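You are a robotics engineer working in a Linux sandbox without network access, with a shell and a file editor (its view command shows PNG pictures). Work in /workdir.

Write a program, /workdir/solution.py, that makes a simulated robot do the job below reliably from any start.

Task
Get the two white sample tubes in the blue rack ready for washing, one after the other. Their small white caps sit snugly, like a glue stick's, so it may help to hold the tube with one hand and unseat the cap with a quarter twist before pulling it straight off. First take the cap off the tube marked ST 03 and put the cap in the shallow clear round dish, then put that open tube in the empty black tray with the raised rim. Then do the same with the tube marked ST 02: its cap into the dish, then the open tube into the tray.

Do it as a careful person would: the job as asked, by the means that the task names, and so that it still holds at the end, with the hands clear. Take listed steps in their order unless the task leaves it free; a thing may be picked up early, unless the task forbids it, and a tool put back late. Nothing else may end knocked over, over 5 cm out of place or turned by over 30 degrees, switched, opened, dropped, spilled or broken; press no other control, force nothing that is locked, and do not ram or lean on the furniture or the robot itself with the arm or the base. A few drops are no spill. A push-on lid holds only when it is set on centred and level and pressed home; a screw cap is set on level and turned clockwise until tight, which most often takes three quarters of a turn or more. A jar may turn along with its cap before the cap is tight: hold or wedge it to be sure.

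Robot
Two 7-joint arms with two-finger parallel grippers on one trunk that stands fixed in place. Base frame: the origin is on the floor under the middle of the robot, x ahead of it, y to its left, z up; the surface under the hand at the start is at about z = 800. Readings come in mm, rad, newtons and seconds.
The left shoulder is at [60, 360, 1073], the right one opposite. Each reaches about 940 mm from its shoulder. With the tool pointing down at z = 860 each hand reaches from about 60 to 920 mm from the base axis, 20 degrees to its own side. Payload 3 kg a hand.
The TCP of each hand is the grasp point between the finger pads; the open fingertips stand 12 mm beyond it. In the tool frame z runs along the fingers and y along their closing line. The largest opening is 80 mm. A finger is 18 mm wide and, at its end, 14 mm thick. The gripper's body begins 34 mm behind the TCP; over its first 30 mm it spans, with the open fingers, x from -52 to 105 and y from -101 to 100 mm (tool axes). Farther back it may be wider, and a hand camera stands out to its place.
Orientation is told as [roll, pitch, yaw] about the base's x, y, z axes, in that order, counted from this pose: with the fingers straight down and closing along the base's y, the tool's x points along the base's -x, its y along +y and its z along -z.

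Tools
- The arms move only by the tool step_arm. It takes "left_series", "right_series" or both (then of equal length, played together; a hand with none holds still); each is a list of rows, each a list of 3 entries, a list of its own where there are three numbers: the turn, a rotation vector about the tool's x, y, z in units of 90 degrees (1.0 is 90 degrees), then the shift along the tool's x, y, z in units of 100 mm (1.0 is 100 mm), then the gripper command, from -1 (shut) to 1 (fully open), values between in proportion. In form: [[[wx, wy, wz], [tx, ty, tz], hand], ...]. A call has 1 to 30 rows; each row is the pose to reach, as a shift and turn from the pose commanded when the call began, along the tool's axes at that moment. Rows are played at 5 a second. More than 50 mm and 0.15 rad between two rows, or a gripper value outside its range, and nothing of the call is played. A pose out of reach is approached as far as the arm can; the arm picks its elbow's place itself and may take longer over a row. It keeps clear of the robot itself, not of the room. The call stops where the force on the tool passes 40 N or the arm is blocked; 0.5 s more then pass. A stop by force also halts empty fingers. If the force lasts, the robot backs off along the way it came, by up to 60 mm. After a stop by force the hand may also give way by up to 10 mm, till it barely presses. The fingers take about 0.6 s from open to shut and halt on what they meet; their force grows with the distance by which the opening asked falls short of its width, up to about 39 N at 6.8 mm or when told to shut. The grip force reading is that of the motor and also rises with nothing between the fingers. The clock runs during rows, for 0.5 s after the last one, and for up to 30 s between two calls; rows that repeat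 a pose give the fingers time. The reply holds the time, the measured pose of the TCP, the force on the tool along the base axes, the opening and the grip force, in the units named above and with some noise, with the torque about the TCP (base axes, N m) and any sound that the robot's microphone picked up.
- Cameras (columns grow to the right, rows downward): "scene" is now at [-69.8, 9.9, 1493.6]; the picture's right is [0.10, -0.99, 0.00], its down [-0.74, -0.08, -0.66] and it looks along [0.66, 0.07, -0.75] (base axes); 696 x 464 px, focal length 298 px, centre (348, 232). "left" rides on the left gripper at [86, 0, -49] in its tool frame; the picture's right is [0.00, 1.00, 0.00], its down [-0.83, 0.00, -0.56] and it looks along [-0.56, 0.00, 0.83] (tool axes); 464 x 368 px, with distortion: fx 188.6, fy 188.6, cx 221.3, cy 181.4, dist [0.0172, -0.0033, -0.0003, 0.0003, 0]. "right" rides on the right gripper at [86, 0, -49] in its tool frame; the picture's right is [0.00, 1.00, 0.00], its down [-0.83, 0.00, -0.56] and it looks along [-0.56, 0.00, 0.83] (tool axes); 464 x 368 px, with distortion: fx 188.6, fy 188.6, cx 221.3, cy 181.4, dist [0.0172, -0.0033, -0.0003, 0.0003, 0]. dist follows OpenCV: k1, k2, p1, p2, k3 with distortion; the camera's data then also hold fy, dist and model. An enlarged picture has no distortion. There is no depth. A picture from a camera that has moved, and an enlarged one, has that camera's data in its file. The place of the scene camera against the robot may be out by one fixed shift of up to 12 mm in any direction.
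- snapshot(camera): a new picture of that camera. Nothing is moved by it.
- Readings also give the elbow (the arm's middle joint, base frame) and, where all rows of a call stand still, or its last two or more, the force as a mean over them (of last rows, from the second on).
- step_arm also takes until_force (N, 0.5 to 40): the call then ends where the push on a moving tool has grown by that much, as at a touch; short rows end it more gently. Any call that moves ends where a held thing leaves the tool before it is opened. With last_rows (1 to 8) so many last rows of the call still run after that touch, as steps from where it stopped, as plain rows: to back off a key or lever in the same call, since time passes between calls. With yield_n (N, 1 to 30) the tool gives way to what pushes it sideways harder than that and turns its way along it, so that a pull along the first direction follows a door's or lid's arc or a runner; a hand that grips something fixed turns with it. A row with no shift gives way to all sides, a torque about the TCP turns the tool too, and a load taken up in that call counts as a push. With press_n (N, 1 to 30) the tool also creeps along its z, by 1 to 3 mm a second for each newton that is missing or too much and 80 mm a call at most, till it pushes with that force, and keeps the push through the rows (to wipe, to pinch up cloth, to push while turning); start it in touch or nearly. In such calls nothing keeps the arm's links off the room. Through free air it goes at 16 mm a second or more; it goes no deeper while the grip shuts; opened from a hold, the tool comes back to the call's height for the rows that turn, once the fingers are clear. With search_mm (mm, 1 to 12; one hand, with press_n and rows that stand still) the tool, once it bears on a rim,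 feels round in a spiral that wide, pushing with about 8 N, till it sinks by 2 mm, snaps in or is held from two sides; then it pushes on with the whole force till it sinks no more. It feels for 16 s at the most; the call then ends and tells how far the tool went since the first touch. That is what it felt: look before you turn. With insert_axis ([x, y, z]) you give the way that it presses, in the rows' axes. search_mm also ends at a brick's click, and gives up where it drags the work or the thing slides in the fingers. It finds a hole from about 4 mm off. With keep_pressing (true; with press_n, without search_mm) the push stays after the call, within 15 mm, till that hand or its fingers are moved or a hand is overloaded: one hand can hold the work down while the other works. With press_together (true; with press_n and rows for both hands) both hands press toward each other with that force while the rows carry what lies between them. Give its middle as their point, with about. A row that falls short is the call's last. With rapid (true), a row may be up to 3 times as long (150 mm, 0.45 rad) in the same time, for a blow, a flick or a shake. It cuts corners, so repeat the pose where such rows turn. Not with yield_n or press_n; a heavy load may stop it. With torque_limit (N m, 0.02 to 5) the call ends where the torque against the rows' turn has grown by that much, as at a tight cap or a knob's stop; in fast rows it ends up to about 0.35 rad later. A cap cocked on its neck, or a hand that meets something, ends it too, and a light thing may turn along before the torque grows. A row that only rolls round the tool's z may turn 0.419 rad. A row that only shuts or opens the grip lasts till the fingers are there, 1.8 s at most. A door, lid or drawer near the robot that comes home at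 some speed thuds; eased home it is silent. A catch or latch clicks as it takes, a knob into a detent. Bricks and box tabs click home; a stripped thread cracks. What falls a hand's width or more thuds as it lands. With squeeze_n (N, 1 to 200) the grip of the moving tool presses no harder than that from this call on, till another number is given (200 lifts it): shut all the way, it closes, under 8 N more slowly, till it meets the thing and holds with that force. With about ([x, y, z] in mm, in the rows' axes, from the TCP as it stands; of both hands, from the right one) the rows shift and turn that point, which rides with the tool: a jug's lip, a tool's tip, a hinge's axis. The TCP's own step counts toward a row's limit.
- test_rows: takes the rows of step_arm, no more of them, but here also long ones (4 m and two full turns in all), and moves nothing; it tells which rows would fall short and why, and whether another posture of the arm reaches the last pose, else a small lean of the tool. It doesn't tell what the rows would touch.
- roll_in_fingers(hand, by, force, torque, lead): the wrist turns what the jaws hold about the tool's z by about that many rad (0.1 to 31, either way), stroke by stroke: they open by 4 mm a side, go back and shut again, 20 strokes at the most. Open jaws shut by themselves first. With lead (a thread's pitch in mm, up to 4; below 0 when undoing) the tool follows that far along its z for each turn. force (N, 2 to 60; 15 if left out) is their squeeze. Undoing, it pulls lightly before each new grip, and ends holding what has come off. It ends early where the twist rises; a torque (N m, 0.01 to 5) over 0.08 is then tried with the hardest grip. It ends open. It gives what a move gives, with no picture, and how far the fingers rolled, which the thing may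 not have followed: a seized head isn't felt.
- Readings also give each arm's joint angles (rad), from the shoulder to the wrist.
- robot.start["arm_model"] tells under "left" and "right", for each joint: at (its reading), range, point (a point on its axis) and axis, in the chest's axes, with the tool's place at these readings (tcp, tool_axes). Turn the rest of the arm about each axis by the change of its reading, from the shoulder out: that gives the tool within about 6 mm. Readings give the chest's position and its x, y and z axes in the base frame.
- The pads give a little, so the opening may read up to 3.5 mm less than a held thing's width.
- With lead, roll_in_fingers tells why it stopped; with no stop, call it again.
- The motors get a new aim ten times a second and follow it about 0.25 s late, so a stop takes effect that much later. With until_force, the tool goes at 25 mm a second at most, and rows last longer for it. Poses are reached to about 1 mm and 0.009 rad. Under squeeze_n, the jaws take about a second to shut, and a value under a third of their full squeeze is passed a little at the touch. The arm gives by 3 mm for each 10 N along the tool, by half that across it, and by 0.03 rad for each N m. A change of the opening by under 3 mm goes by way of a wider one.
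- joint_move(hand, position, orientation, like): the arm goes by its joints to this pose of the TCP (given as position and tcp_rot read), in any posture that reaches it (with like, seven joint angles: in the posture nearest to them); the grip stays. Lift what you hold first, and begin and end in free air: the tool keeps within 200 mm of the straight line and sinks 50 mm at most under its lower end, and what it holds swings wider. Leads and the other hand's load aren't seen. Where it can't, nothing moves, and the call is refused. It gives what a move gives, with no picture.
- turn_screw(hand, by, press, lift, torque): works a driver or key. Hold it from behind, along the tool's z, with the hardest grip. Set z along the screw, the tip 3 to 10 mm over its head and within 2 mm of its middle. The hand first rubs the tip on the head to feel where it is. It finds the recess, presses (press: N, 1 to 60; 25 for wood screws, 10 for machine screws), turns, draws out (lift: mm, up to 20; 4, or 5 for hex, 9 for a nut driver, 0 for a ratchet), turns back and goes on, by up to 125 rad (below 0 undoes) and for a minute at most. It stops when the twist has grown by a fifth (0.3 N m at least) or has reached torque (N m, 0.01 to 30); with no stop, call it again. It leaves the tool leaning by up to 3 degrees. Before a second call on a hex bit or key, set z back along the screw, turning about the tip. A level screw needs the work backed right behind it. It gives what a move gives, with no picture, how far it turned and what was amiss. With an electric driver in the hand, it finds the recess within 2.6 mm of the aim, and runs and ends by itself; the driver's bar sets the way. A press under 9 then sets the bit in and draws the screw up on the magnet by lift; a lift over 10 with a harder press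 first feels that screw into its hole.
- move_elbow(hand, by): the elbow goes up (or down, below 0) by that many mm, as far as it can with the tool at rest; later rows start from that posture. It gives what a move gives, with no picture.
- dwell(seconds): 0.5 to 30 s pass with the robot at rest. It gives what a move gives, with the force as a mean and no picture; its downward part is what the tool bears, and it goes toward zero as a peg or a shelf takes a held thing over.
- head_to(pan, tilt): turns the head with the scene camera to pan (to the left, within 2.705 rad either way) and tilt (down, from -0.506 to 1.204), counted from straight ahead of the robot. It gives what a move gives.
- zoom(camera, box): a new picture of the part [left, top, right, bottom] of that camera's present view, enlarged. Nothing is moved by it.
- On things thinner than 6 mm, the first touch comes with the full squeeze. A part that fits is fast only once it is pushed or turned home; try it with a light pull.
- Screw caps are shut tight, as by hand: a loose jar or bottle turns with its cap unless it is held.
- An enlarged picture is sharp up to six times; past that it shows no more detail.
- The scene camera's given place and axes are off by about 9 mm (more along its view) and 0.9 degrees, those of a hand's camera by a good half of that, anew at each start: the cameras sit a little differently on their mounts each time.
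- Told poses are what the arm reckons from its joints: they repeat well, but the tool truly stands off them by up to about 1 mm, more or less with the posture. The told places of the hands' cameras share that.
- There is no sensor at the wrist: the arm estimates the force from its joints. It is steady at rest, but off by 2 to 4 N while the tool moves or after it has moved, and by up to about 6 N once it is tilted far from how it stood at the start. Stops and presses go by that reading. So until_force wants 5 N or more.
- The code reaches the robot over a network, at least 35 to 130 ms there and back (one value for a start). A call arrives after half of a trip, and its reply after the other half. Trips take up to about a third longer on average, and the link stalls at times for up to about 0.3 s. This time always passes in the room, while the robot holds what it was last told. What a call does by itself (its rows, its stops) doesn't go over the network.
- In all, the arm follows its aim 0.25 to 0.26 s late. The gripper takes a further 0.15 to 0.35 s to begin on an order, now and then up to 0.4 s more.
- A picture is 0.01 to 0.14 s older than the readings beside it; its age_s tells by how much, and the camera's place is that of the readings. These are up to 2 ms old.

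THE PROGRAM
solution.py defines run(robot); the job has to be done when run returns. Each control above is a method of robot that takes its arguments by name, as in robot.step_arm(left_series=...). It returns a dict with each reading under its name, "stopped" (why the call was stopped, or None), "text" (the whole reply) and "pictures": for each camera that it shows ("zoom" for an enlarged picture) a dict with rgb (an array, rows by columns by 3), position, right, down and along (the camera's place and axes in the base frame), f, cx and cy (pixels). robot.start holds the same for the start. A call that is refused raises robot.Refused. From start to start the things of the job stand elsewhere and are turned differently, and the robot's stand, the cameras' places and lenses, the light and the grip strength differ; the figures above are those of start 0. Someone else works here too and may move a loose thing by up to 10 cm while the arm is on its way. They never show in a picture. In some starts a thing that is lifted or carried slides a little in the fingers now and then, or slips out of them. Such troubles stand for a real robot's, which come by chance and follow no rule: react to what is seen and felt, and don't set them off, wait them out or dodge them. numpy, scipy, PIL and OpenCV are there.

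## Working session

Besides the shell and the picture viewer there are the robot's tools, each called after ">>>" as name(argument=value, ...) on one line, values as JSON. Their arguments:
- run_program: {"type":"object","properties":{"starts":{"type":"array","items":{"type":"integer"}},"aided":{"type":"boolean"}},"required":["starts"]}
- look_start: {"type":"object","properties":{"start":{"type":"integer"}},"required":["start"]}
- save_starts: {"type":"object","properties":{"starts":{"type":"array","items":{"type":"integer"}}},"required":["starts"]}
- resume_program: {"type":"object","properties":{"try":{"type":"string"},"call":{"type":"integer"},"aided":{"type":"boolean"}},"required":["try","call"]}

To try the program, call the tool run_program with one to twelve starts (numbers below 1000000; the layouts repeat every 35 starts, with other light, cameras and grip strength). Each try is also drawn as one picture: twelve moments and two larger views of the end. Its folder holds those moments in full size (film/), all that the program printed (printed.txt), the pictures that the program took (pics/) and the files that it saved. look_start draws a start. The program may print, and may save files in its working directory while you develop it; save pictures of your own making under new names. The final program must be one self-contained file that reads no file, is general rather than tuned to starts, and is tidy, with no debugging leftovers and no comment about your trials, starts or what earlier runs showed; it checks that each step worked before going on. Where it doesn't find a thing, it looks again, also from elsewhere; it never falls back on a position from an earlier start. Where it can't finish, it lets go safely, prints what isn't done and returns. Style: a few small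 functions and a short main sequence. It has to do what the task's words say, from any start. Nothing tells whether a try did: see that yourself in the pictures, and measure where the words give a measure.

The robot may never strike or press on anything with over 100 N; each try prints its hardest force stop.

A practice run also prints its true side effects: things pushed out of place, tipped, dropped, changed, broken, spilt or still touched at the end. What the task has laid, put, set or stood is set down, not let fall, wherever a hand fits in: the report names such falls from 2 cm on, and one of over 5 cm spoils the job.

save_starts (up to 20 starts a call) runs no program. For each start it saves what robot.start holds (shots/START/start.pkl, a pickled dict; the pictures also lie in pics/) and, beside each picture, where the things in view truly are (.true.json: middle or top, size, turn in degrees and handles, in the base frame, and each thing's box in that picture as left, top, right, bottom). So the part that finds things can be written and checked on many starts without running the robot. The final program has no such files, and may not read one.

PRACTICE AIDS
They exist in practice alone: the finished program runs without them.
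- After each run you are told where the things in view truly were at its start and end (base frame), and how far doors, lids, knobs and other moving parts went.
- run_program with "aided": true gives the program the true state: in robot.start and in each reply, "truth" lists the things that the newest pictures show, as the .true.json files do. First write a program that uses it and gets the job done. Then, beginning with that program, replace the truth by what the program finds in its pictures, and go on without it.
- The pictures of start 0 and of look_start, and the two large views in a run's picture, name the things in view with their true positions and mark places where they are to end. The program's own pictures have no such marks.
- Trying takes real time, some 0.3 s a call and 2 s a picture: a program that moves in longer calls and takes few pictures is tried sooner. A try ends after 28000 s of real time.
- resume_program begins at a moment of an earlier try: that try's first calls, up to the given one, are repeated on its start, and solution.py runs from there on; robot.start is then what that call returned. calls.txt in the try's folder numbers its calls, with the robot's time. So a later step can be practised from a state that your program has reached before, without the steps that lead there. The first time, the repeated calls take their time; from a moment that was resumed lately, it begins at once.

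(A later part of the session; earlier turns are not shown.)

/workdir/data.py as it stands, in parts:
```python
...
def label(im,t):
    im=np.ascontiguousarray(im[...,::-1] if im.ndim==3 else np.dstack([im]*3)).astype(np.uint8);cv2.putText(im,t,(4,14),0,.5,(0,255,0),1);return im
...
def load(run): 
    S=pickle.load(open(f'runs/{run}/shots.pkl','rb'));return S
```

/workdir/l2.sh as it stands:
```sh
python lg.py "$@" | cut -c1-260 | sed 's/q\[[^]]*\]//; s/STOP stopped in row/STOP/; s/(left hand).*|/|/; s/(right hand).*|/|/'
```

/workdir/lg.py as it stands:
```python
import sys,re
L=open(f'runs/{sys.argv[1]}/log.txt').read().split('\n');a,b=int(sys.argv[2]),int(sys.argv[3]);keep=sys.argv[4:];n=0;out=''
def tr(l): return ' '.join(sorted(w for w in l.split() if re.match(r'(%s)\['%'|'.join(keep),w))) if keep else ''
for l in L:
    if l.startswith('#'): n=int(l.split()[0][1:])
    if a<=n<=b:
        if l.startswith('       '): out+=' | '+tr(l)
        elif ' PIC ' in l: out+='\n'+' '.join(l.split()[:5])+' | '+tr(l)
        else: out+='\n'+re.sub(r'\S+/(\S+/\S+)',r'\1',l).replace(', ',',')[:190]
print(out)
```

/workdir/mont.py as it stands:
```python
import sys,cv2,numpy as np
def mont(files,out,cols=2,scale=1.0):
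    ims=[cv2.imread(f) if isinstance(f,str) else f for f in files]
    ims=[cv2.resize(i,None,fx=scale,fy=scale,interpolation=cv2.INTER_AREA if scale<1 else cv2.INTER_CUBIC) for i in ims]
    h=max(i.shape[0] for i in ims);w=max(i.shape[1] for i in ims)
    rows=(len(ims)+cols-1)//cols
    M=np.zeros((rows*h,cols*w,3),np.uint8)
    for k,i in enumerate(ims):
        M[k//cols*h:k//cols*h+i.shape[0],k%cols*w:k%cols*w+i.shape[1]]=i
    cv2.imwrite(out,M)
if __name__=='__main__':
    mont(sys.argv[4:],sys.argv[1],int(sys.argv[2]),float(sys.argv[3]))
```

```bash
cd /workdir && python sm.py 045 | cut -c1-190
```

```text
== 045_start122 g 28.2  tubes [-30, 1]z817 [345, -95]z814 caps r13z812t0 r14z812t0 moved rack12 dish0 tray0  Stopped: the left hand met something on its way down. Not done: put ST 02 in the 
      #158 TROUBLE the tube leans in its socket
      #232 TROUBLE injected drop 1 0.43 [ 580.5  -58.5 1060.4]
      #233 277.1 left put_tube/take_tube/fingers  [580.6, -58.6, 1060.2] F [-1.8, -1.4, 3.2] w 21.1 0.0   heard:thud
      #235 TROUBLE left the tool
      #269 331.5 left pick_up_tube/lift_lying/lower  [440.2, -39.4, 826.6] F [0.0, 0.1, 0.2] w 40.2 0.1  STOP  8 (left hand): the force on the tool changed by as much as was as
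      #269 TROUBLE the left hand met something on its way down
      #302 384.9 left pick_up_tube/lift_lying/lower  [440.3, -39.7, 826.6] F [0.6, -1.8, 0.4] w 40.2 0.0  STOP  8 (left hand): the force on the tool changed by as much as was a
      #302 TROUBLE the left hand met something on its way down
      #335 437.6 left pick_up_tube/lift_lying/lower  [441.2, -40.4, 826.4] F [1.6, -0.1, 0.7] w 40.2 0.1  STOP  9 (left hand): the force on the tool changed by as much as was a
      #335 TROUBLE the left hand met something on its way down
      #368 489.2 left pick_up_tube/lift_lying/lower  [440.5, -40.2, 826.1] F [0.1, -1.5, 2.9] w 40.2 0.1  STOP  9 (left hand): the force on the tool changed by as much as was a
      #368 TROUBLE the left hand met something on its way down
      #401 541.9 left pick_up_tube/lift_lying/lower  [440.1, -39.7, 826.5] F [1.2, -0.3, 0.9] w 40.2 0.1  STOP  8 (left hand): the force on the tool changed by as much as was a
      #401 TROUBLE the left hand met something on its way down
== 045_start123 g 38.8  tubes [-35, 8]z817 [31, -2]z817 caps r9z812t0 r18z812t0 moved rack5 dish1 tray0  
      #209 TROUBLE injected drop 1 0.33 [ 692.7  -49.7 1060.2]
      #212 TROUBLE left the tool
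      #257 324.9 left put_tube/lay_tube/lower  [490.5, 344.4, 816.7] F [-1.1, -0.8, 0.2] w 16.7 38.8  STOP  10 (left hand): the force on the tool changed by as much as was aske
== 045_start124 g 30.4  tubes [124, -321]z933 [153, -257]z903 caps r10z812t0 r246z995t0 moved rack2 dish0 tray0  Stopped: the tube fell and is not found. Not done: put ST 03 in the tray; tak
      #123 TROUBLE injected drop 0 0.12 [ 713.2 -216.6 1060.2]
      #124 130.7 left put_tube/take_tube/fingers  [712.8, -217.0, 1060.4] F [2.1, -1.5, -0.2] w 20.6 0.1   heard:thud
      #126 TROUBLE left the tool
      #158 TROUBLE the tube fell and is not found
      #188 TROUBLE the tube fell and is not found
      #218 TROUBLE the tube fell and is not found
      #248 TROUBLE the tube fell and is not found
      #285 TROUBLE the tube fell and is not found
== 045_start125 g 20.8  tubes [-33, -1]z817 [32, 0]z817 caps r16z812t0 r13z812t0 moved rack4 dish1 tray0  
      #80 81.1 right uncap/twist_off  [685.1, -161.4, 1037.5] F [0.9, 0.1, 0.3] w 0.0 16.5  STOP  3 (right hand): the held thing left the tool; the commanded pose is now the me
      #82 TROUBLE the cap is not in the fingers
      #249 TROUBLE injected drop 1 0.51 [ 619.   -98.7 1060.5]
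      #250 319.1 left put_tube/take_tube/fingers  [618.0, -98.9, 1060.4] F [1.3, -1.9, -1.3] w 21.4 0.0   heard:thud
      #252 TROUBLE left the tool
== 045_start126 g 37.6  tubes [-32, 1]z817 [36, 3]z817 caps r18z812t0 r10z812t0 moved rack4 dish4 tray0  
      #122 TROUBLE injected drop 0 0.77 [ 585.6 -165.3 1059.4]
      #123 130.1 left put_tube/take_tube/fingers  [585.6, -165.6, 1059.8] F [0.1, -4.8, -0.5] w 21.4 0.0   heard:thud
      #125 TROUBLE left the tool
== 045_start127 g 32.2  tubes [-31, -3]z817 [25, -6]z817 caps r13z812t0 r16z812t0 moved rack5 dish3 tray1  
      #123 TROUBLE injected drop 0 1.12 [ 599.8  -93.6 1060.2]
      #124 136.6 left put_tube/take_tube/fingers  [600.0, -94.4, 1059.8] F [-1.5, -2.0, 1.0] w 21.1 0.0   heard:thud
      #126 TROUBLE left the tool
== 045_start128 g 40.4  tubes [254, 285]z895 [114, 400]z903 caps r292z995t0 r13z812t0 moved rack4 dish0 tray0  Stopped: stopped in row 5 (left hand): the force on the tool passed its limit a
      #46 TROUBLE the two labels are not found
      #152 TROUBLE injected drop 0 1.28 [ 595.2 -126.2 1059.8]
      #153 155.6 left put_tube/take_tube/fingers  [595.3, -126.8, 1060.7] F [-0.7, 0.7, 0.9] w 21.2 0.0   heard:thud
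      #155 TROUBLE left the tool
      #166 174.6 left find_tube/inspect/views_of  [626.7, -71.6, 992.1] F [-0.2, -1.1, -2.7] w 50.3 0.1  STOP  6 (left hand): the force on the tool passed its limit at 68 N (th
      #166 TROUBLE stopped in row 6 (left hand): the force on the tool passed its limit at 68 N (the readings are from after the stop); the commanded pose is now
      #173 TROUBLE refused joint_move it found no way there; nothing moved [577.25, -3.25, 1060.0]
      #177 191.9 left find_tube/inspect/views_of  [626.5, -68.5, 993.8] F [-0.9, 0.6, -0.3] w 50.3 0.1  STOP  6 (left hand): the force on the tool passed its limit at 58 N (the
      #177 TROUBLE stopped in row 6 (left hand): the force on the tool passed its limit at 58 N (the readings are from after the stop); the commanded pose is now
      #184 TROUBLE refused joint_move it found no way there; nothing moved [577.25, -3.25, 1060.0]
      #188 209.4 left find_tube/inspect/views_of  [623.4, -63.6, 995.0] F [-1.2, -0.2, -0.6] w 50.3 0.0  STOP  6 (left hand): the force on the tool passed its limit at 44 N (th
      #188 TROUBLE stopped in row 6 (left hand): the force on the tool passed its limit at 44 N (the readings are from after the stop); the commanded pose is now
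      #199 225.9 left find_tube/inspect/views_of  [611.5, -51.0, 995.0] F [-0.6, -1.3, -0.4] w 50.3 0.0  STOP  5 (left hand): the force on the tool passed its limit at 40 N (th
      #199 TROUBLE stopped in row 5 (left hand): the force on the tool passed its limit at 40 N (the readings are from after the stop); the commanded pose is now
      #210 242.6 left find_tube/inspect/views_of  [611.7, -51.5, 995.4] F [-0.1, 0.5, 1.4] w 50.3 0.0  STOP  5 (left hand): the force on the tool passed its limit at 40 N (the 
      #210 TROUBLE stopped in row 5 (left hand): the force on the tool passed its limit at 40 N (the readings are from after the stop); the commanded pose is now
== 045_start129 g 23.4  tubes [26, 2]z817 [-34, 1]z817 caps r15z812t0 r14z812t0 moved rack5 dish1 tray0  
      #214 TROUBLE injected drop 1 0.66 [ 549.2  -99.8 1059.5]
      #215 255.3 left put_tube/take_tube/fingers  [548.9, -99.7, 1059.5] F [3.3, 1.1, 0.1] w 21.1 0.0   heard:thud
      #217 TROUBLE left the tool
```

```bash
cd /workdir; sh l2.sh 045_start125 73 84 tube cap | sed 's/tube\[68.,-9[^ ]*//; s/cap\[68.,-9[^ ]*//' | cut -c1-190; echo; sh l2.sh 045_start128 26 47 | grep "FIT\|TROUBLE" | cut -c1-100; echo; sh l2.sh 045_start122 1 160 tube rack | grep -E "^#(6[6-9]|7.|8.|11[89]|12[0-4]|14[3-9]|15.) |fit_lean" | cut -c1-200 | awk 'NR%2==0 || /lean/'
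```

```text
#73 72.1 right uncap/twist_off  [683.5,-163.4,1001.5] F [0.9,-1.3,-23.0] w 22.1 20.7   | cap[682,-162,1009]/-26/3  tube[686,-164,918]/-71/3 
#74 73.4 right uncap/twist_off  [683.6,-163.8,1003.2] F [1.7,-1.1,-25.8] w 22.1 21.0   | cap[682,-162,1011]/-26/3  tube[686,-164,919]/-71/3 
#75 74.6 right uncap/twist_off  [683.7,-163.6,1006.4] F [1.0,-1.6,-26.1] w 22.1 21.0   | cap[682,-162,1014]/-26/4  tube[687,-164,922]/-71/3 
#76 75.9 right uncap/twist_off  [684.0,-163.4,1011.7] F [-0.7,-1.4,-22.0] w 22.8 21.0   | cap[682,-162,1014]/-25/4  tube[687,-164,923]/-71/3 
#77 77.1 right uncap/twist_off  [683.9,-163.3,1013.0] F [-0.5,-1.8,-24.3] w 22.8 21.4   | cap[682,-162,1016]/-25/4  tube[687,-164,924]/-71/3 
#78 78.3 right uncap/twist_off  [683.8,-163.4,1016.1] F [-6.7,-2.6,-13.2] w 23.8 21.5   | cap[683,-162,1016]/-25/3  tube[688,-164,924]/-71/3 
#79 79.6 right uncap/twist_off  [683.3,-163.2,1020.8] F [-2.2,-1.9,-22.7] w 23.0 21.0   | cap[684,-162,1015]/-25/3  tube[688,-164,924]/-71/3 
#80 81.1 right uncap/twist_off  [685.1,-161.4,1037.5] F [0.9,0.1,0.3] w 0.0 16.5  STOP 3 |  cap[689,-165,999]/-24/3 tube[684,-165,907]/-
#81 83.7 right uncap/twist_off  [684.7,-161.5,1051.6] F [0.2,0.4,-0.5] w 0.0 16.1   |  cap[689,-164,999]/-24/3 tube[684,-164,908]/-70/3 
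#82 84.5 right twist_off/rise  [684.8,-161.7,1060.9] F [-0.6,1.2,0.1] w 0.0 16.1   |  cap[689,-164,999]/-24/3 tube[685,-164,908]/-70/3 
TROUBLE the cap is not in the fingers
#83 86.0 right uncap/fingers  [684.7,-161.6,1060.7] F [-0.6,1.1,0.3] w 50.2 0.1   |  cap[689,-164,999]/-24/3 tube[684,-164,908]/-70/3 
#84 86.8 left uncap/release_tube  [679.0,-164.2,889.7] F [0.3,-1.0,-1.2] w 19.4 21.0   |  cap[689,-164,999]/-24/3 tube[684,-164,908]/-70/3 

   FIT fit_rack [746.5,-59.5,1.57] 0.15
   FIT fit_rack [730.75,-70.75,1.58] 0.21
   FIT fit_standing [731.0,-166.25,903.75] 0.16
   FIT fit_standing [720.48,-376.24,899.0] -0.36
   FIT fit_standing [719.99,-310.25,899.0] -0.36
   FIT fit_standing [742.24,-220.75,907.0] -0.29
   FIT fit_standing [731.0,-166.25,903.75] 0.16
   FIT fit_standing [733.51,-101.5,903.0] 0.08
   FIT fit_standing [739.51,-27.5,902.0] -0.23
   FIT fit_standing [739.02,37.99,904.5] -0.29
   FIT fit_standing [733.01,-100.0,903.25] 0.03
   FIT fit_standing [733.01,-100.0,903.75] -0.0
   FIT fit_standing [734.0,-165.5,902.75] 0.19
   FIT fit_standing [734.0,-165.5,903.0] 0.11
TROUBLE the two labels are not found

#67 54.3 right uncap/twist_off  [632.1,-165.5,1130.1] F [0.4,-0.2,-2.0] w 50.0 0.0   | rack[630,-15,819]/-90/0 tube[634,-117,903]/-105/0 tube[634,-48,903]/-80/0
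#69 57.2 right uncap/twist_off  [632.4,-115.6,987.9] F [-0.5,-1.7,-0.7] w 50.0 0.1   | rack[630,-15,819]/-90/0 tube[634,-117,903]/-105/0 tube[634,-48,903]/-80/0
#71 63.0 right uncap/twist_off  [632.0,-116.1,988.6] F [0.1,-3.1,2.2] w 22.4 27.8   | rack[630,-15,819]/-90/0 tube[633,-115,904]/-101/2 tube[634,-48,903]/-80/0
#73 66.6 right uncap/twist_off  [632.0,-116.8,998.6] F [2.6,-3.0,-26.1] w 22.1 28.2   | rack[632,-17,819]/-89/0 tube[635,-117,914]/-101/3 tube[637,-50,903]/-79/0
#75 69.1 right uncap/twist_off  [631.3,-117.3,1002.7] F [1.0,-2.2,-29.4] w 22.1 27.9   | rack[633,-18,819]/-89/0 tube[635,-117,918]/-101/4 tube[637,-51,903]/-79/0
#77 71.4 right uncap/twist_off  [631.1,-116.8,1008.5] F [2.3,-2.7,-30.0] w 22.1 28.1   | rack[633,-18,819]/-89/0 tube[635,-117,923]/-102/4 tube[638,-51,903]/-79/0
#79 73.4 right twist_off/rise  [632.1,-115.5,1059.8] F [0.5,-0.7,-0.9] w 22.1 28.2   | rack[632,-18,819]/-89/0 tube[634,-116,910]/-102/1 tube[637,-51,903]/-80/0
#81 75.5 left release_tube/fingers  [629.8,-116.7,891.2] F [-0.3,-2.1,0.2] w 50.2 0.1   | rack[632,-18,819]/-89/0 tube[635,-117,903]/-102/0 tube[637,-51,903]/-80/0
#83 78.8 left park_left/leave_rack  [505.8,-116.3,911.6] F [-1.6,-2.8,1.2] w 50.2 0.1   | rack[632,-18,819]/-89/0 tube[635,-117,903]/-102/0 tube[637,-51,903]/-80/0
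#85 83.5 left park_left/jump joint_move [470.1,400.1,1180.0] F [-0.9,-1.1,0.1] w 50.2 0.0   | rack[632,-18,819]/-89/0 tube[635,-117,903]/-102/0 tube[637,-51,903]/-80/0
#87 PIC 24 right put_cap/lower_cap/look_into_dish | rack[632,-18,819]/-89/0 tube[635,-117,903]/-102/0 tube[637,-51,903]/-80/0
#118 120.1 left inspect/views_of  [552.0,-137.7,919.7] F [-2.1,-0.9,2.1] w 50.2 0.0   | rack[632,-18,819]/-89/0 tube[635,-117,903]/-102/0 tube[637,-51,903]/-80/0
#121 122.2 left take_tube/grip_tube  [629.2,-118.3,913.2] F [-2.0,-1.8,1.8] w 50.2 0.1   | rack[632,-18,819]/-89/0 tube[635,-117,903]/-102/0 tube[637,-51,903]/-80/0
#123 126.5 left put_tube/take_tube  [628.9,-118.5,1060.0] F [-1.3,-1.7,2.4] w 17.6 27.8   | rack[632,-18,819]/-89/0 tube[635,-118,1050]/-103/0 tube[637,-51,903]/-80/0
#143 157.7 left face_rack/jump joint_move [477.1,35.9,1059.9] F [-0.4,-1.6,2.2] w 32.1 0.0   | rack[632,-18,819]/-89/0 tube[400,343,817]/-67/94 tube[637,-51,903]/-80/0
#145 PIC 40 left uncap/find_tube/face_rack | rack[632,-18,819]/-89/0 tube[400,343,817]/-67/94 tube[637,-51,903]/-80/0
#147 PIC 41 left find_tube/inspect/views_of | rack[632,-18,819]/-89/0 tube[400,343,817]/-67/94 tube[637,-51,903]/-80/0
#150 PIC 42 left find_tube/inspect/views_of | rack[632,-18,819]/-89/0 tube[400,343,817]/-67/94 tube[637,-51,903]/-80/0
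   FIT fit_leaning [635.42,-53.59,638.92,-55.72] 0.14
#152 165.9 left stand_up/fingers  [550.0,-72.5,920.5] F [-2.8,-2.3,2.5] w 40.0 0.0   | rack[632,-18,819]/-89/0 tube[400,343,817]/-67/94 tube[637,-51,903]/-80/0
#154 169.0 left find_tube/stand_up  [634.2,-51.9,930.3] F [-2.3,-0.6,2.0] w 40.0 0.0   | rack[632,-18,819]/-89/0 tube[400,343,817]/-67/94 tube[637,-51,903]/-80/0
#156 172.9 left find_tube/stand_up  [638.9,-55.9,933.8] F [-2.9,-0.1,1.8] w 18.1 4.7   | rack[632,-18,819]/-89/0 tube[400,343,817]/-67/94 tube[641,-55,907]/-80/2
#158 176.6 left find_tube/stand_up  [553.7,-56.3,934.5] F [-0.1,-1.3,3.7] w 50.0 0.0   | rack[632,-18,819]/-89/0 tube[400,343,817]/-67/94 tube[638,-54,903]/-80/0
```

```bash
cd /workdir && sh l2.sh 045_start125 100 215 tube cap | grep twist_off | sed 's/tube\[4[^ ]*//; s/cap\[4[^ ]*//; s/right uncap.twist_off//' | grep -v " w 5\| w 49" | cut -c1-170; sh l2.sh 045_start122 150 151 | grep FIT; python - <<'E'
from data import *
A=load('045_start128');B=load('045_start122')
ims=[label(s['pic']['rgb'],'128') for s in A if s['tag']=='views_of' and 'inspect' in s['path']][:4]+[label(B[i]['pic']['rgb'],'122') for i in(41,42)]
mont(ims,'v/a.png',6,.9)
E
```

```text
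#109 127.2   [678.0,-163.5,987.9] F [-2.4,-0.3,3.2] w 22.1 20.9   | cap[676,-163,995]/65/2 cap[685,-99,995]/-81/0 tube[679,-164,904]/-41/2 tube[685,-99,903]/-81/0
#110 129.9   [678.2,-164.2,1000.3] F [-0.2,-0.8,-21.4] w 22.1 21.3   | cap[676,-163,1007]/65/3 cap[685,-99,995]/-81/0 tube[681,-165,916]/-41/3 tube[685,-99,903]/-81/0
#111 131.1   [678.0,-164.0,1002.6] F [-0.7,-1.5,-24.3] w 22.1 20.7   | cap[676,-163,1009]/65/3 cap[685,-99,995]/-81/0 tube[681,-165,918]/-41/3 tube[685,-99,903]/-81/0
#112 132.3   [678.6,-164.4,1004.6] F [-0.1,-0.7,-26.4] w 22.3 21.0   | cap[677,-163,1011]/66/3 cap[686,-99,995]/-81/0 tube[682,-165,919]/-41/3 tube[686,-99,903]/-81/0
#113 133.6   [678.5,-163.8,1007.6] F [-0.7,-0.7,-27.6] w 22.3 20.6   | cap[677,-163,1013]/66/3 cap[686,-99,995]/-81/0 tube[682,-165,922]/-41/3 tube[686,-99,903]/-81/0
#114 134.8   [678.9,-163.9,1011.1] F [-0.1,-0.8,-26.1] w 22.3 20.6   | cap[677,-163,1017]/66/3 cap[686,-99,995]/-81/0 tube[682,-165,925]/-41/3 tube[686,-99,903]/-81/0
#115 136.0   [678.5,-164.2,1013.1] F [2.3,-0.2,-29.1] w 22.3 20.9   | cap[677,-163,1018]/66/3 cap[686,-99,995]/-81/0 tube[682,-165,927]/-41/3 tube[686,-99,903]/-81/0
#116 138.0   [678.3,-163.4,1024.6] F [-0.2,2.3,1.7] w 22.3 20.7   heard:pop | cap[677,-163,1030]/66/3 cap[685,-99,995]/-81/0 tube[680,-164,911]/-41/1 tube[685,-99,903]/-8
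#117 139.0 right twist_off/rise  [677.4,-163.7,1060.1] F [-0.3,1.3,1.5] w 22.3 21.2   | cap[676,-163,1066]/66/3 cap[685,-99,995]/-81/0 tube[680,-164,911]/-41/1 tube[685,-
#197 249.3   [683.4,-99.3,988.4] F [-0.5,-0.4,2.0] w 23.8 20.8   | cap[681,-97,995]/2/2  tube[683,-99,904]/-72/2
#198 251.9   [683.2,-99.5,999.6] F [1.1,-1.5,-21.3] w 23.5 21.1   | cap[681,-97,1006]/2/3  tube[686,-99,915]/-72/3
#199 253.3   [683.6,-99.7,1002.2] F [0.3,-0.7,-24.6] w 23.5 21.5   | cap[681,-97,1009]/2/4  tube[686,-100,917]/-72/4
#200 254.6   [683.6,-99.6,1004.3] F [0.9,-0.3,-27.4] w 23.5 21.4   | cap[681,-97,1010]/2/4  tube[687,-100,919]/-73/4
#201 255.8   [684.0,-99.6,1007.8] F [0.5,-0.8,-25.3] w 23.5 21.4   | cap[682,-97,1013]/2/4  tube[687,-99,922]/-73/4
#202 257.0   [683.7,-99.8,1009.9] F [0.0,-2.2,-28.2] w 23.5 20.7   | cap[681,-97,1015]/2/4  tube[687,-100,924]/-73/4
#203 259.0   [682.4,-99.2,1021.1] F [0.4,1.2,0.8] w 23.8 21.2   heard:pop | cap[680,-97,1027]/2/4  tube[684,-99,911]/-73/1
#204 260.6 right twist_off/rise  [682.9,-98.3,1060.9] F [-0.9,0.4,0.0] w 23.8 20.9   | cap[681,-96,1066]/2/4  tube[685,-99,911]/-73/1
   FIT fit_standing [646.17,-60.22,900.75] -0.01
   FIT fit_standing [646.17,-60.22,900.5] -0.1
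   FIT fit_leaning [635.42,-53.59,638.92,-55.72] 0.14
```

View /workdir/v/a.png

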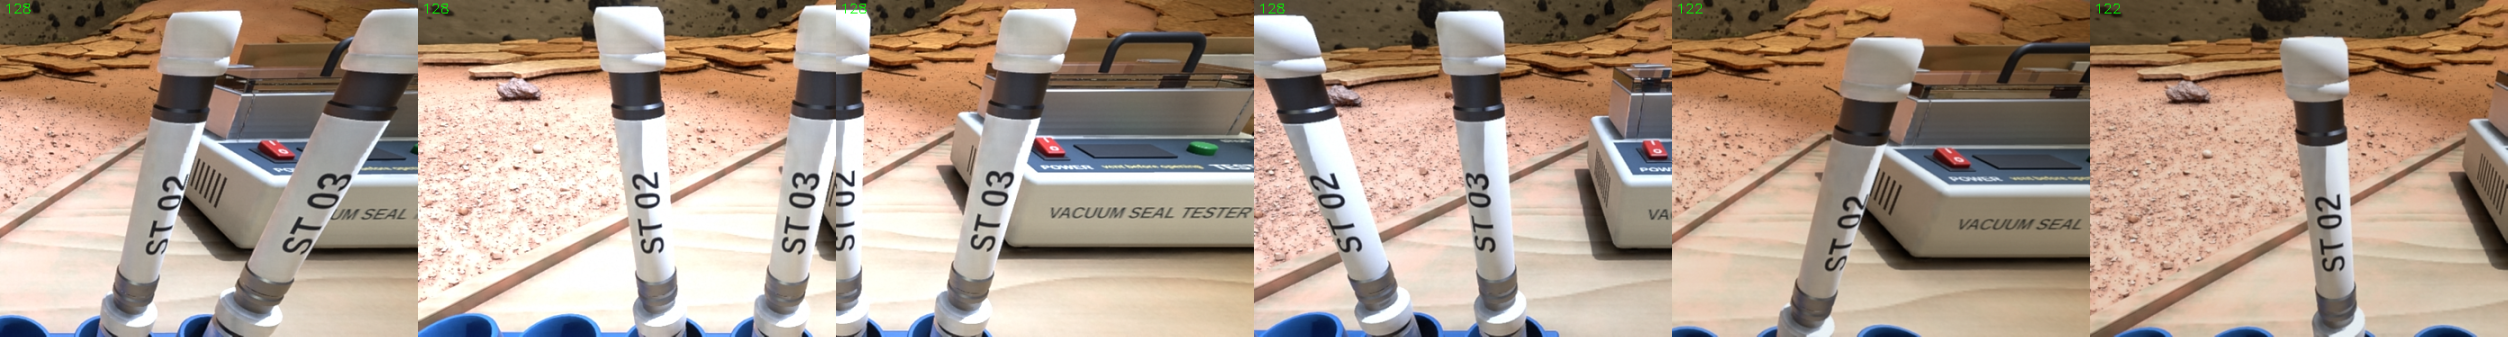

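```bash
cd /workdir && wc -l main.py && sed -n 1,300p main.py
```

```text
837 main.py
"""Uncap the sample tubes ST 03 and ST 02: each cap goes into the dish, each open tube into the tray.

Things are found by projecting simple models of them into the pictures and searching for the best
match. Lengths are in mm and angles in rad, in the base frame unless said otherwise.
"""
from functools import partial

import cv2
import numpy as np
from scipy import ndimage
from scipy.spatial.transform import Rotation

UP = np.array([0.0, 0.0, 1.0])
FINGERS_DOWN = np.diag([-1.0, 1.0, -1.0])
BENCH = 800.0
RACK, TRAY, TRAY_FLOOR = (270, 84, 8), (230, 160, 25), (224, 150)
SOCKET_PITCH = 66
DISH_RADIUS, DISH_RIM = 43.3, BENCH + 14
STANDING, LYING = BENCH + 103, BENCH + 17  # height of a tube's middle
HOLD = BENCH + 92  # height at which a tube is held while its cap is taken off
CARRY = BENCH + 260  # height at which the hands travel
CAP_RADIUS, TUBE_RADIUS, TUBE_HALF = 11, 9.6, 95
NECK = (67.7, 82)  # the dark band's ends, above the tube's middle
GRIP_ABOVE_MIDDLE = 10
CAP_CONTRAST = 0.25
REACH, EASY_REACH = 765, 700  # from the shoulder, with the fingers pointing down
LEFT_HOME, RIGHT_HOME = np.array([470, 400, BENCH + 380]), np.array([480, -400, BENCH + 420])
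MID_BENCH = np.array([620, 250, 0])  # the left hand steps aside toward here, away from the bench's edges
LAST_FIGURES = {  # the pen stroke of each label's last figure
    "ST 03": [(3, 8), (7, 3), (14, 2), (21, 4), (22, 13), (11, 19), (23, 24), (23, 34), (14, 38), (6, 36), (2, 31)],
    "ST 02": [(3, 9), (7, 3), (14, 2), (21, 4), (23, 11), (19, 19), (6, 30), (2, 38), (25, 38)],
}


class Trouble(Exception):
    """A step did not work out."""


# ---------------------------------------------------------------- geometry

def grid(*axes):
    return np.stack(np.meshgrid(*axes, indexing="ij"), -1).astype(float)


def points(*axes):
    return grid(*axes).reshape(-1, len(axes))


def unit(vectors):
    return vectors / np.linalg.norm(vectors, axis=-1, keepdims=True)


def heading(angles):
    return np.stack([np.cos(angles), np.sin(angles), np.zeros_like(angles)], -1)


def at(places, height):
    """The points at this height over places that begin with x and y."""
    return np.asarray(places)[..., :2] @ np.eye(2, 3) + height * UP


def distance(one, other):
    return np.linalg.norm((one - other)[..., :2], axis=-1)


def within(places, pose, size):
    """Whether places lie in the rectangle of this length and width at a pose (x, y, heading)."""
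    return (abs((places - pose) @ turn("z", pose[2]))[..., :2] < np.divide(size, 2)).all(-1)


def turn(axis, angle):
    return Rotation.from_euler(axis, angle).as_matrix()


def down(yaw):
    """Tool axes with the fingers pointing down."""
    return turn("z", yaw) @ FINGERS_DOWN


def ahead(dip):
    """Tool axes with the fingers pointing ahead and the camera on top."""
    return turn("y", np.pi / 2 + dip) @ turn("z", np.pi)


def search(score, middle, reach, step, enough):
    """Coarse-to-fine search. Gives the best parameters and by how much their score exceeds enough."""
    reach, step = np.array(reach, float), np.array(step, float)
    bounds = middle - reach, middle + reach
    for _ in range(5):
        trials = np.clip(middle + points(*[np.arange(-r, r + s / 2, s) for r, s in zip(reach, step)]), *bounds)
        scores = np.concatenate([score(part, step[0]) for part in np.array_split(trials, len(trials) // 2000 + 1)])
        middle, reach, step = trials[scores.argmax()], np.minimum(reach, 2 * step), step / 2
    return middle, scores.max() - enough


def best_of(fits):
    return max(fits, key=lambda fit: fit[1])


def search_poses(score, near, reach, headings, step, enough):
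    """Searches x, y and headings up to this angle. Each eighth of a turn is refined apart, as look-alikes abound."""
    return best_of(search(score, at(near, middle), (reach, reach, 0.48), step, enough)
                   for middle in np.arange(0, headings - 0.1, np.pi / 4))


# ---------------------------------------------------------------- pictures

def pixels(pic, spots):
    ray = spots - pic["position"]
    depth = np.maximum(ray @ pic["along"], 1.0)
    x, y = ray @ pic["right"] / depth, ray @ pic["down"] / depth
    k1, k2 = pic.get("dist", (0, 0))[:2]
    r2 = np.minimum(x * x + y * y, 4)
    scale = pic["f"] * (1 + k1 * r2 + k2 * r2 * r2)
    return x * scale + pic["cx"], y * scale + pic["cy"]


def layered(pic):
    """The picture with log-scale layers in which light, white, black or blue things stand out."""
    log = np.log(cv2.GaussianBlur(np.float32(pic["rgb"]), (0, 0), 0.6) + 8)
    blue = log[..., 2] - log[..., 0]
    return dict(pic, light=log.mean(2), white=log.min(2) - 1.5 * np.ptp(log, axis=2),
                black=-2 * abs(blue - 0.2) - log[..., 0], blue=blue)


def photo(robot, camera, middle=None, reach=None):
    """A new picture: the whole view, or enlarged to what lies within reach of a middle."""
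    pic = robot.snapshot(camera=camera)["pictures"][camera]
    if middle is not None:
        corners = np.transpose(pixels(pic, middle + points(*[(-r, r) for r in reach])))
        low, high = np.maximum(corners.min(0), 0), np.minimum(corners.max(0), pic["rgb"].shape[1::-1])
        if (high - low).min() > 20:
            pic = robot.zoom(camera=camera, box=[int(v) for v in (*low, *high)])["pictures"]["zoom"]
    return layered(pic)


def sample(pic, layer, spots):
    """A layer's values where these points in space appear; NaN where they are out of sight."""
    u, v = pixels(pic, spots)
    return ndimage.map_coordinates(pic[layer], [v - 0.5, u - 0.5], order=1, cval=np.nan)


def contrast(pic, layer, edge, toward):
    """From -1 to 1: how clearly the layer steps up across these edge points, in this direction."""
    step = sample(pic, layer, edge + toward) - sample(pic, layer, edge - toward)
    return np.nan_to_num(np.tanh(1.2 * step)).mean(-1)


# ---------------------------------------------------------------- models of the things

def pad_score(pic, arm, shifts, slack):
    """How well the black finger pads match if the camera sits this far off, along the tool's axes."""
    scores = []
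    for side in (-1, 1):
        for x, y, z, out in (([8.75], [2, 4, 6, 8], [8.6], [0.6, 0, 0.8]), ([-8.75], [2, 4, 6], [-6], [-0.4, 0, -0.9]),
                             ([-8.75], [0.2], [-4, -2, 5, 7], [0, -side, 0]), ([8.75], [9.2], [-3, 1, 5], [0, side, 0])):
            edge = points(x, side * (arm.width / 2 + np.array(y)), z) - shifts[:, None]
            scores.append(contrast(pic, "light", arm.place(edge), arm.axes @ out * max(slack, 0.7)))
    return np.mean(scores, 0)


def outline_score(layer, size, pic, poses, slack):
    """How well a box that stands out in this layer is outlined at these poses (x, y, heading)."""
    scores, steps = [], np.linspace(-0.45, 0.45, 7)[:, None]
    for side in range(4):
        out = heading(poses[:, 2] + side * np.pi / 2)[:, None]
        edge = at(poses, BENCH)[:, None] + size[side % 2] / 2 * out + size[1 - side % 2] * steps * np.cross(UP, out)
        facing_away = ((pic["position"] - edge) * out).sum(-1, keepdims=True) < 0
        scores.append(contrast(pic, layer, edge + size[2] * UP * facing_away, -(2 + 0.6 * slack) * out))
    return np.mean(scores, 0)


def dish_score(pic, circles, _):
    """The clear dish shows only by its rim, a thin dark circle (x, y, radius) on an otherwise plain ground."""
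    middles, spokes, rings = at(circles, DISH_RIM)[:, None], heading(np.arange(32) * np.pi / 16), []
    for radii in (circles[:, 2, None, None], circles[:, 2, None, None] + 10):
        inner, *rim, outer = [sample(pic, "light", middles + (radii + r) * spokes) for r in (-3.2, -1.2, 0, 1.2, 3.2)]
        rings.append(np.nan_to_num(np.clip((np.minimum(inner, outer) - np.min(rim, 0)) / 0.13, 0, 1)).mean(1))
    return rings[0] - rings[1]


def cap_score(pic, middles, slack):
    """A cap is a white spot of its own size, or a white ring if it lies open side up."""
    level = heading(np.arange(16) * np.pi / 8)
    facing = unit(np.cross(level @ [pic["right"], pic["down"], pic["along"]], (middles - pic["position"])[:, None]))
    core, inside, outside = [sample(pic, "white", middles[:, None] + r * facing) for r in (4, 8.5, 15 + slack)]
    ring = np.maximum(*[sample(pic, "white", middles[:, None] + r * level + 7 * UP) for r in (8.7, 10)])
    white = np.maximum(np.percentile(np.c_[core, inside], 8, 1), np.percentile(ring, 8, 1))
    return np.nan_to_num(white - np.percentile(outside, 70, 1))


def tube_frames(pic, middles, axes):
    """For each tube its axes: from foot to mouth, across the view, and toward the camera."""
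    axes = np.broadcast_to(axes, middles.shape)
    across = unit(np.cross(axes, pic["position"] - middles))
    return np.stack([axes, across, np.cross(across, axes)], 1)


def neck_score(pic, middles, axes, slack):
    """Matches the dark neck between a tube's white body and its white mouth or cap."""
    frames, scores = tube_frames(pic, middles, axes), []
    for height, white_side in zip(NECK, (-1, 1)):
        edge = middles[:, None] + [[height, -5, 7], [height, 0, 8.5], [height, 5, 7]] @ frames
        scores += [contrast(pic, "light", edge, white_side * gap * frames[:, :1]) for gap in (max(slack, 1), 7)]
    return np.mean(scores, 0)


def tube_score(pic, middles, axes, slack):
    """Matches the neck and the two sides of the white body."""
    frames, scores = tube_frames(pic, middles, axes), [neck_score(pic, middles, axes, slack)]
    for side in (-1, 1):
        edge = middles[:, None] + points(np.arange(0, 65, 8), [TUBE_RADIUS * side], [0]) @ frames
        scores.append(contrast(pic, "white", edge, -side * max(slack, 0.5) * frames[:, 1:2]))
    return np.mean(scores, 0)


def band_score(pic, middles, axes):
    """Matches the neck from close up, where it may have a highlight: most of it is darker than body and mouth."""
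    frames = tube_frames(pic, middles, axes)
    patch = points(np.arange(0, 10, 3), np.arange(-6, 7, 2), [7])
    body, neck, mouth = [sample(pic, "light", middles[:, None] + (patch + [height, 0, 0]) @ frames)
                         for height in (NECK[0] - 12, NECK[0] + 2, NECK[1] + 2)]
    white = np.minimum(np.percentile(body, 15, 1), np.percentile(mouth, 15, 1))
    return np.nan_to_num(np.tanh(3 * (white - np.percentile(neck, 60, 1))))


def is_capped(pic, tube):
    """Whether a standing tube's top has the outline of a cap rather than that of the narrower mouth."""
    across, scores = unit(np.cross(UP, pic["position"] - tube)), []
    for radius, top in ((10.5, 100), (8, 95.5)):
        sides = [contrast(pic, "white", tube + side * radius * across + points([0], [0], [88, 91, 94]), -side * across)
                 for side in (-1, 1)]
        scores.append(sum(sides) + 2 * contrast(pic, "white", tube + top * UP + np.outer([-4, 0, 4], across), -2 * UP))
    return scores[0] > scores[1]


def read_mark(pic, tube):
    """The mark whose last figure is most like that on this standing tube's label."""
    angle, height = grid(np.arange(-1.2, 1.2, 0.25 / TUBE_RADIUS), np.arange(37, 53, 0.25)).transpose(2, 0, 1)
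    x, y, _ = pic["position"] - tube
    surface = tube + TUBE_RADIUS * heading(np.arctan2(y, x) + angle) + height[..., None] * UP
    label = np.nan_to_num(sample(pic, "light", surface))
    ink, match = np.float32(np.percentile(label, 90, axis=1, keepdims=True) - label), {}
    for mark, stroke in LAST_FIGURES.items():
        figure = cv2.polylines(np.zeros((46, 33), np.float32), [np.int32(stroke) + 3], False, 1.0, 4)
        match[mark] = cv2.matchTemplate(ink, figure, cv2.TM_CCOEFF_NORMED).max()
    return max(match, key=match.get)


# Each fit gives the best place within reach, and a margin that is above zero if the thing is seen there.

def fit_rack(pic, near, reach):
    return search_poses(partial(outline_score, "blue", RACK, pic), near, reach, np.pi, (12, 12, 0.12), 0.26)


def fit_tray(pic, near, reach, *more_pics):
    def score(poses, slack):
        return np.mean([outline_score("black", TRAY, view, poses, slack) for view in (pic, *more_pics)], 0)
    return search_poses(score, near, reach, np.pi, (10, 10, 0.12), 0.36)


def fit_dish(pic, near, reach, radius_error=0, enough=0.48):
    circle, margin = search(partial(dish_score, pic), at(near, DISH_RADIUS), (reach, reach, radius_error),
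                            (2.5, 2.5, 2), enough)
    return at(circle, DISH_RIM), margin


def fit_cap(pic, near, reach):
    return search(partial(cap_score, pic), at(near, BENCH + 11), (reach, reach, 0), (2, 2, 1), CAP_CONTRAST)


def fit_standing(pics, near, reach):
    def score(middles, slack):
        return np.mean([tube_score(pic, middles, UP, slack) for pic in pics], 0)
    return search(score, at(near, STANDING), (reach, reach, 4), (4, 4, 4), 0.36)


def fit_leaning(pics, seat, others):
    """Fits a tube that leans in its socket (x and y of its middle, then of its foot), clear of the others."""
    def score(poses, slack):
        middles = at(poses, STANDING + 2)
        axes = unit(middles - at(poses[:, 2:], LYING))
        scores = np.min([tube_score(pic, middles, axes, slack) for pic in pics], 0)
        return scores - sum(distance(middles + NECK[1] * axes, other) < 17 for other in others)
    return search(score, np.tile(seat[:2], 2), (40, 40, 8, 8), (2, 2, 4, 4), 0.27)


def fit_lying(pic, near, reach, others):
    """Fits a lying tube (x, y, heading of its mouth) that is none of the others."""
    def score(poses, slack):
        scores = tube_score(pic, at(poses, LYING), heading(poses[:, 2]) - 0.06 * UP, slack + 1.5)
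        for other in others:
            scores -= within(poses, other, (160, 36)) & (abs(np.sin(poses[:, 2] - other[2])) < 0.3)
        return scores
    return search_poses(score, near, reach, 2 * np.pi, (4, 4, 0.08), 0.55)


def fit_propped(pics, near):
    """Adds to a lying tube's pose the height of its middle and its slope, as it may rest on something."""
    def score(poses, slack):
```

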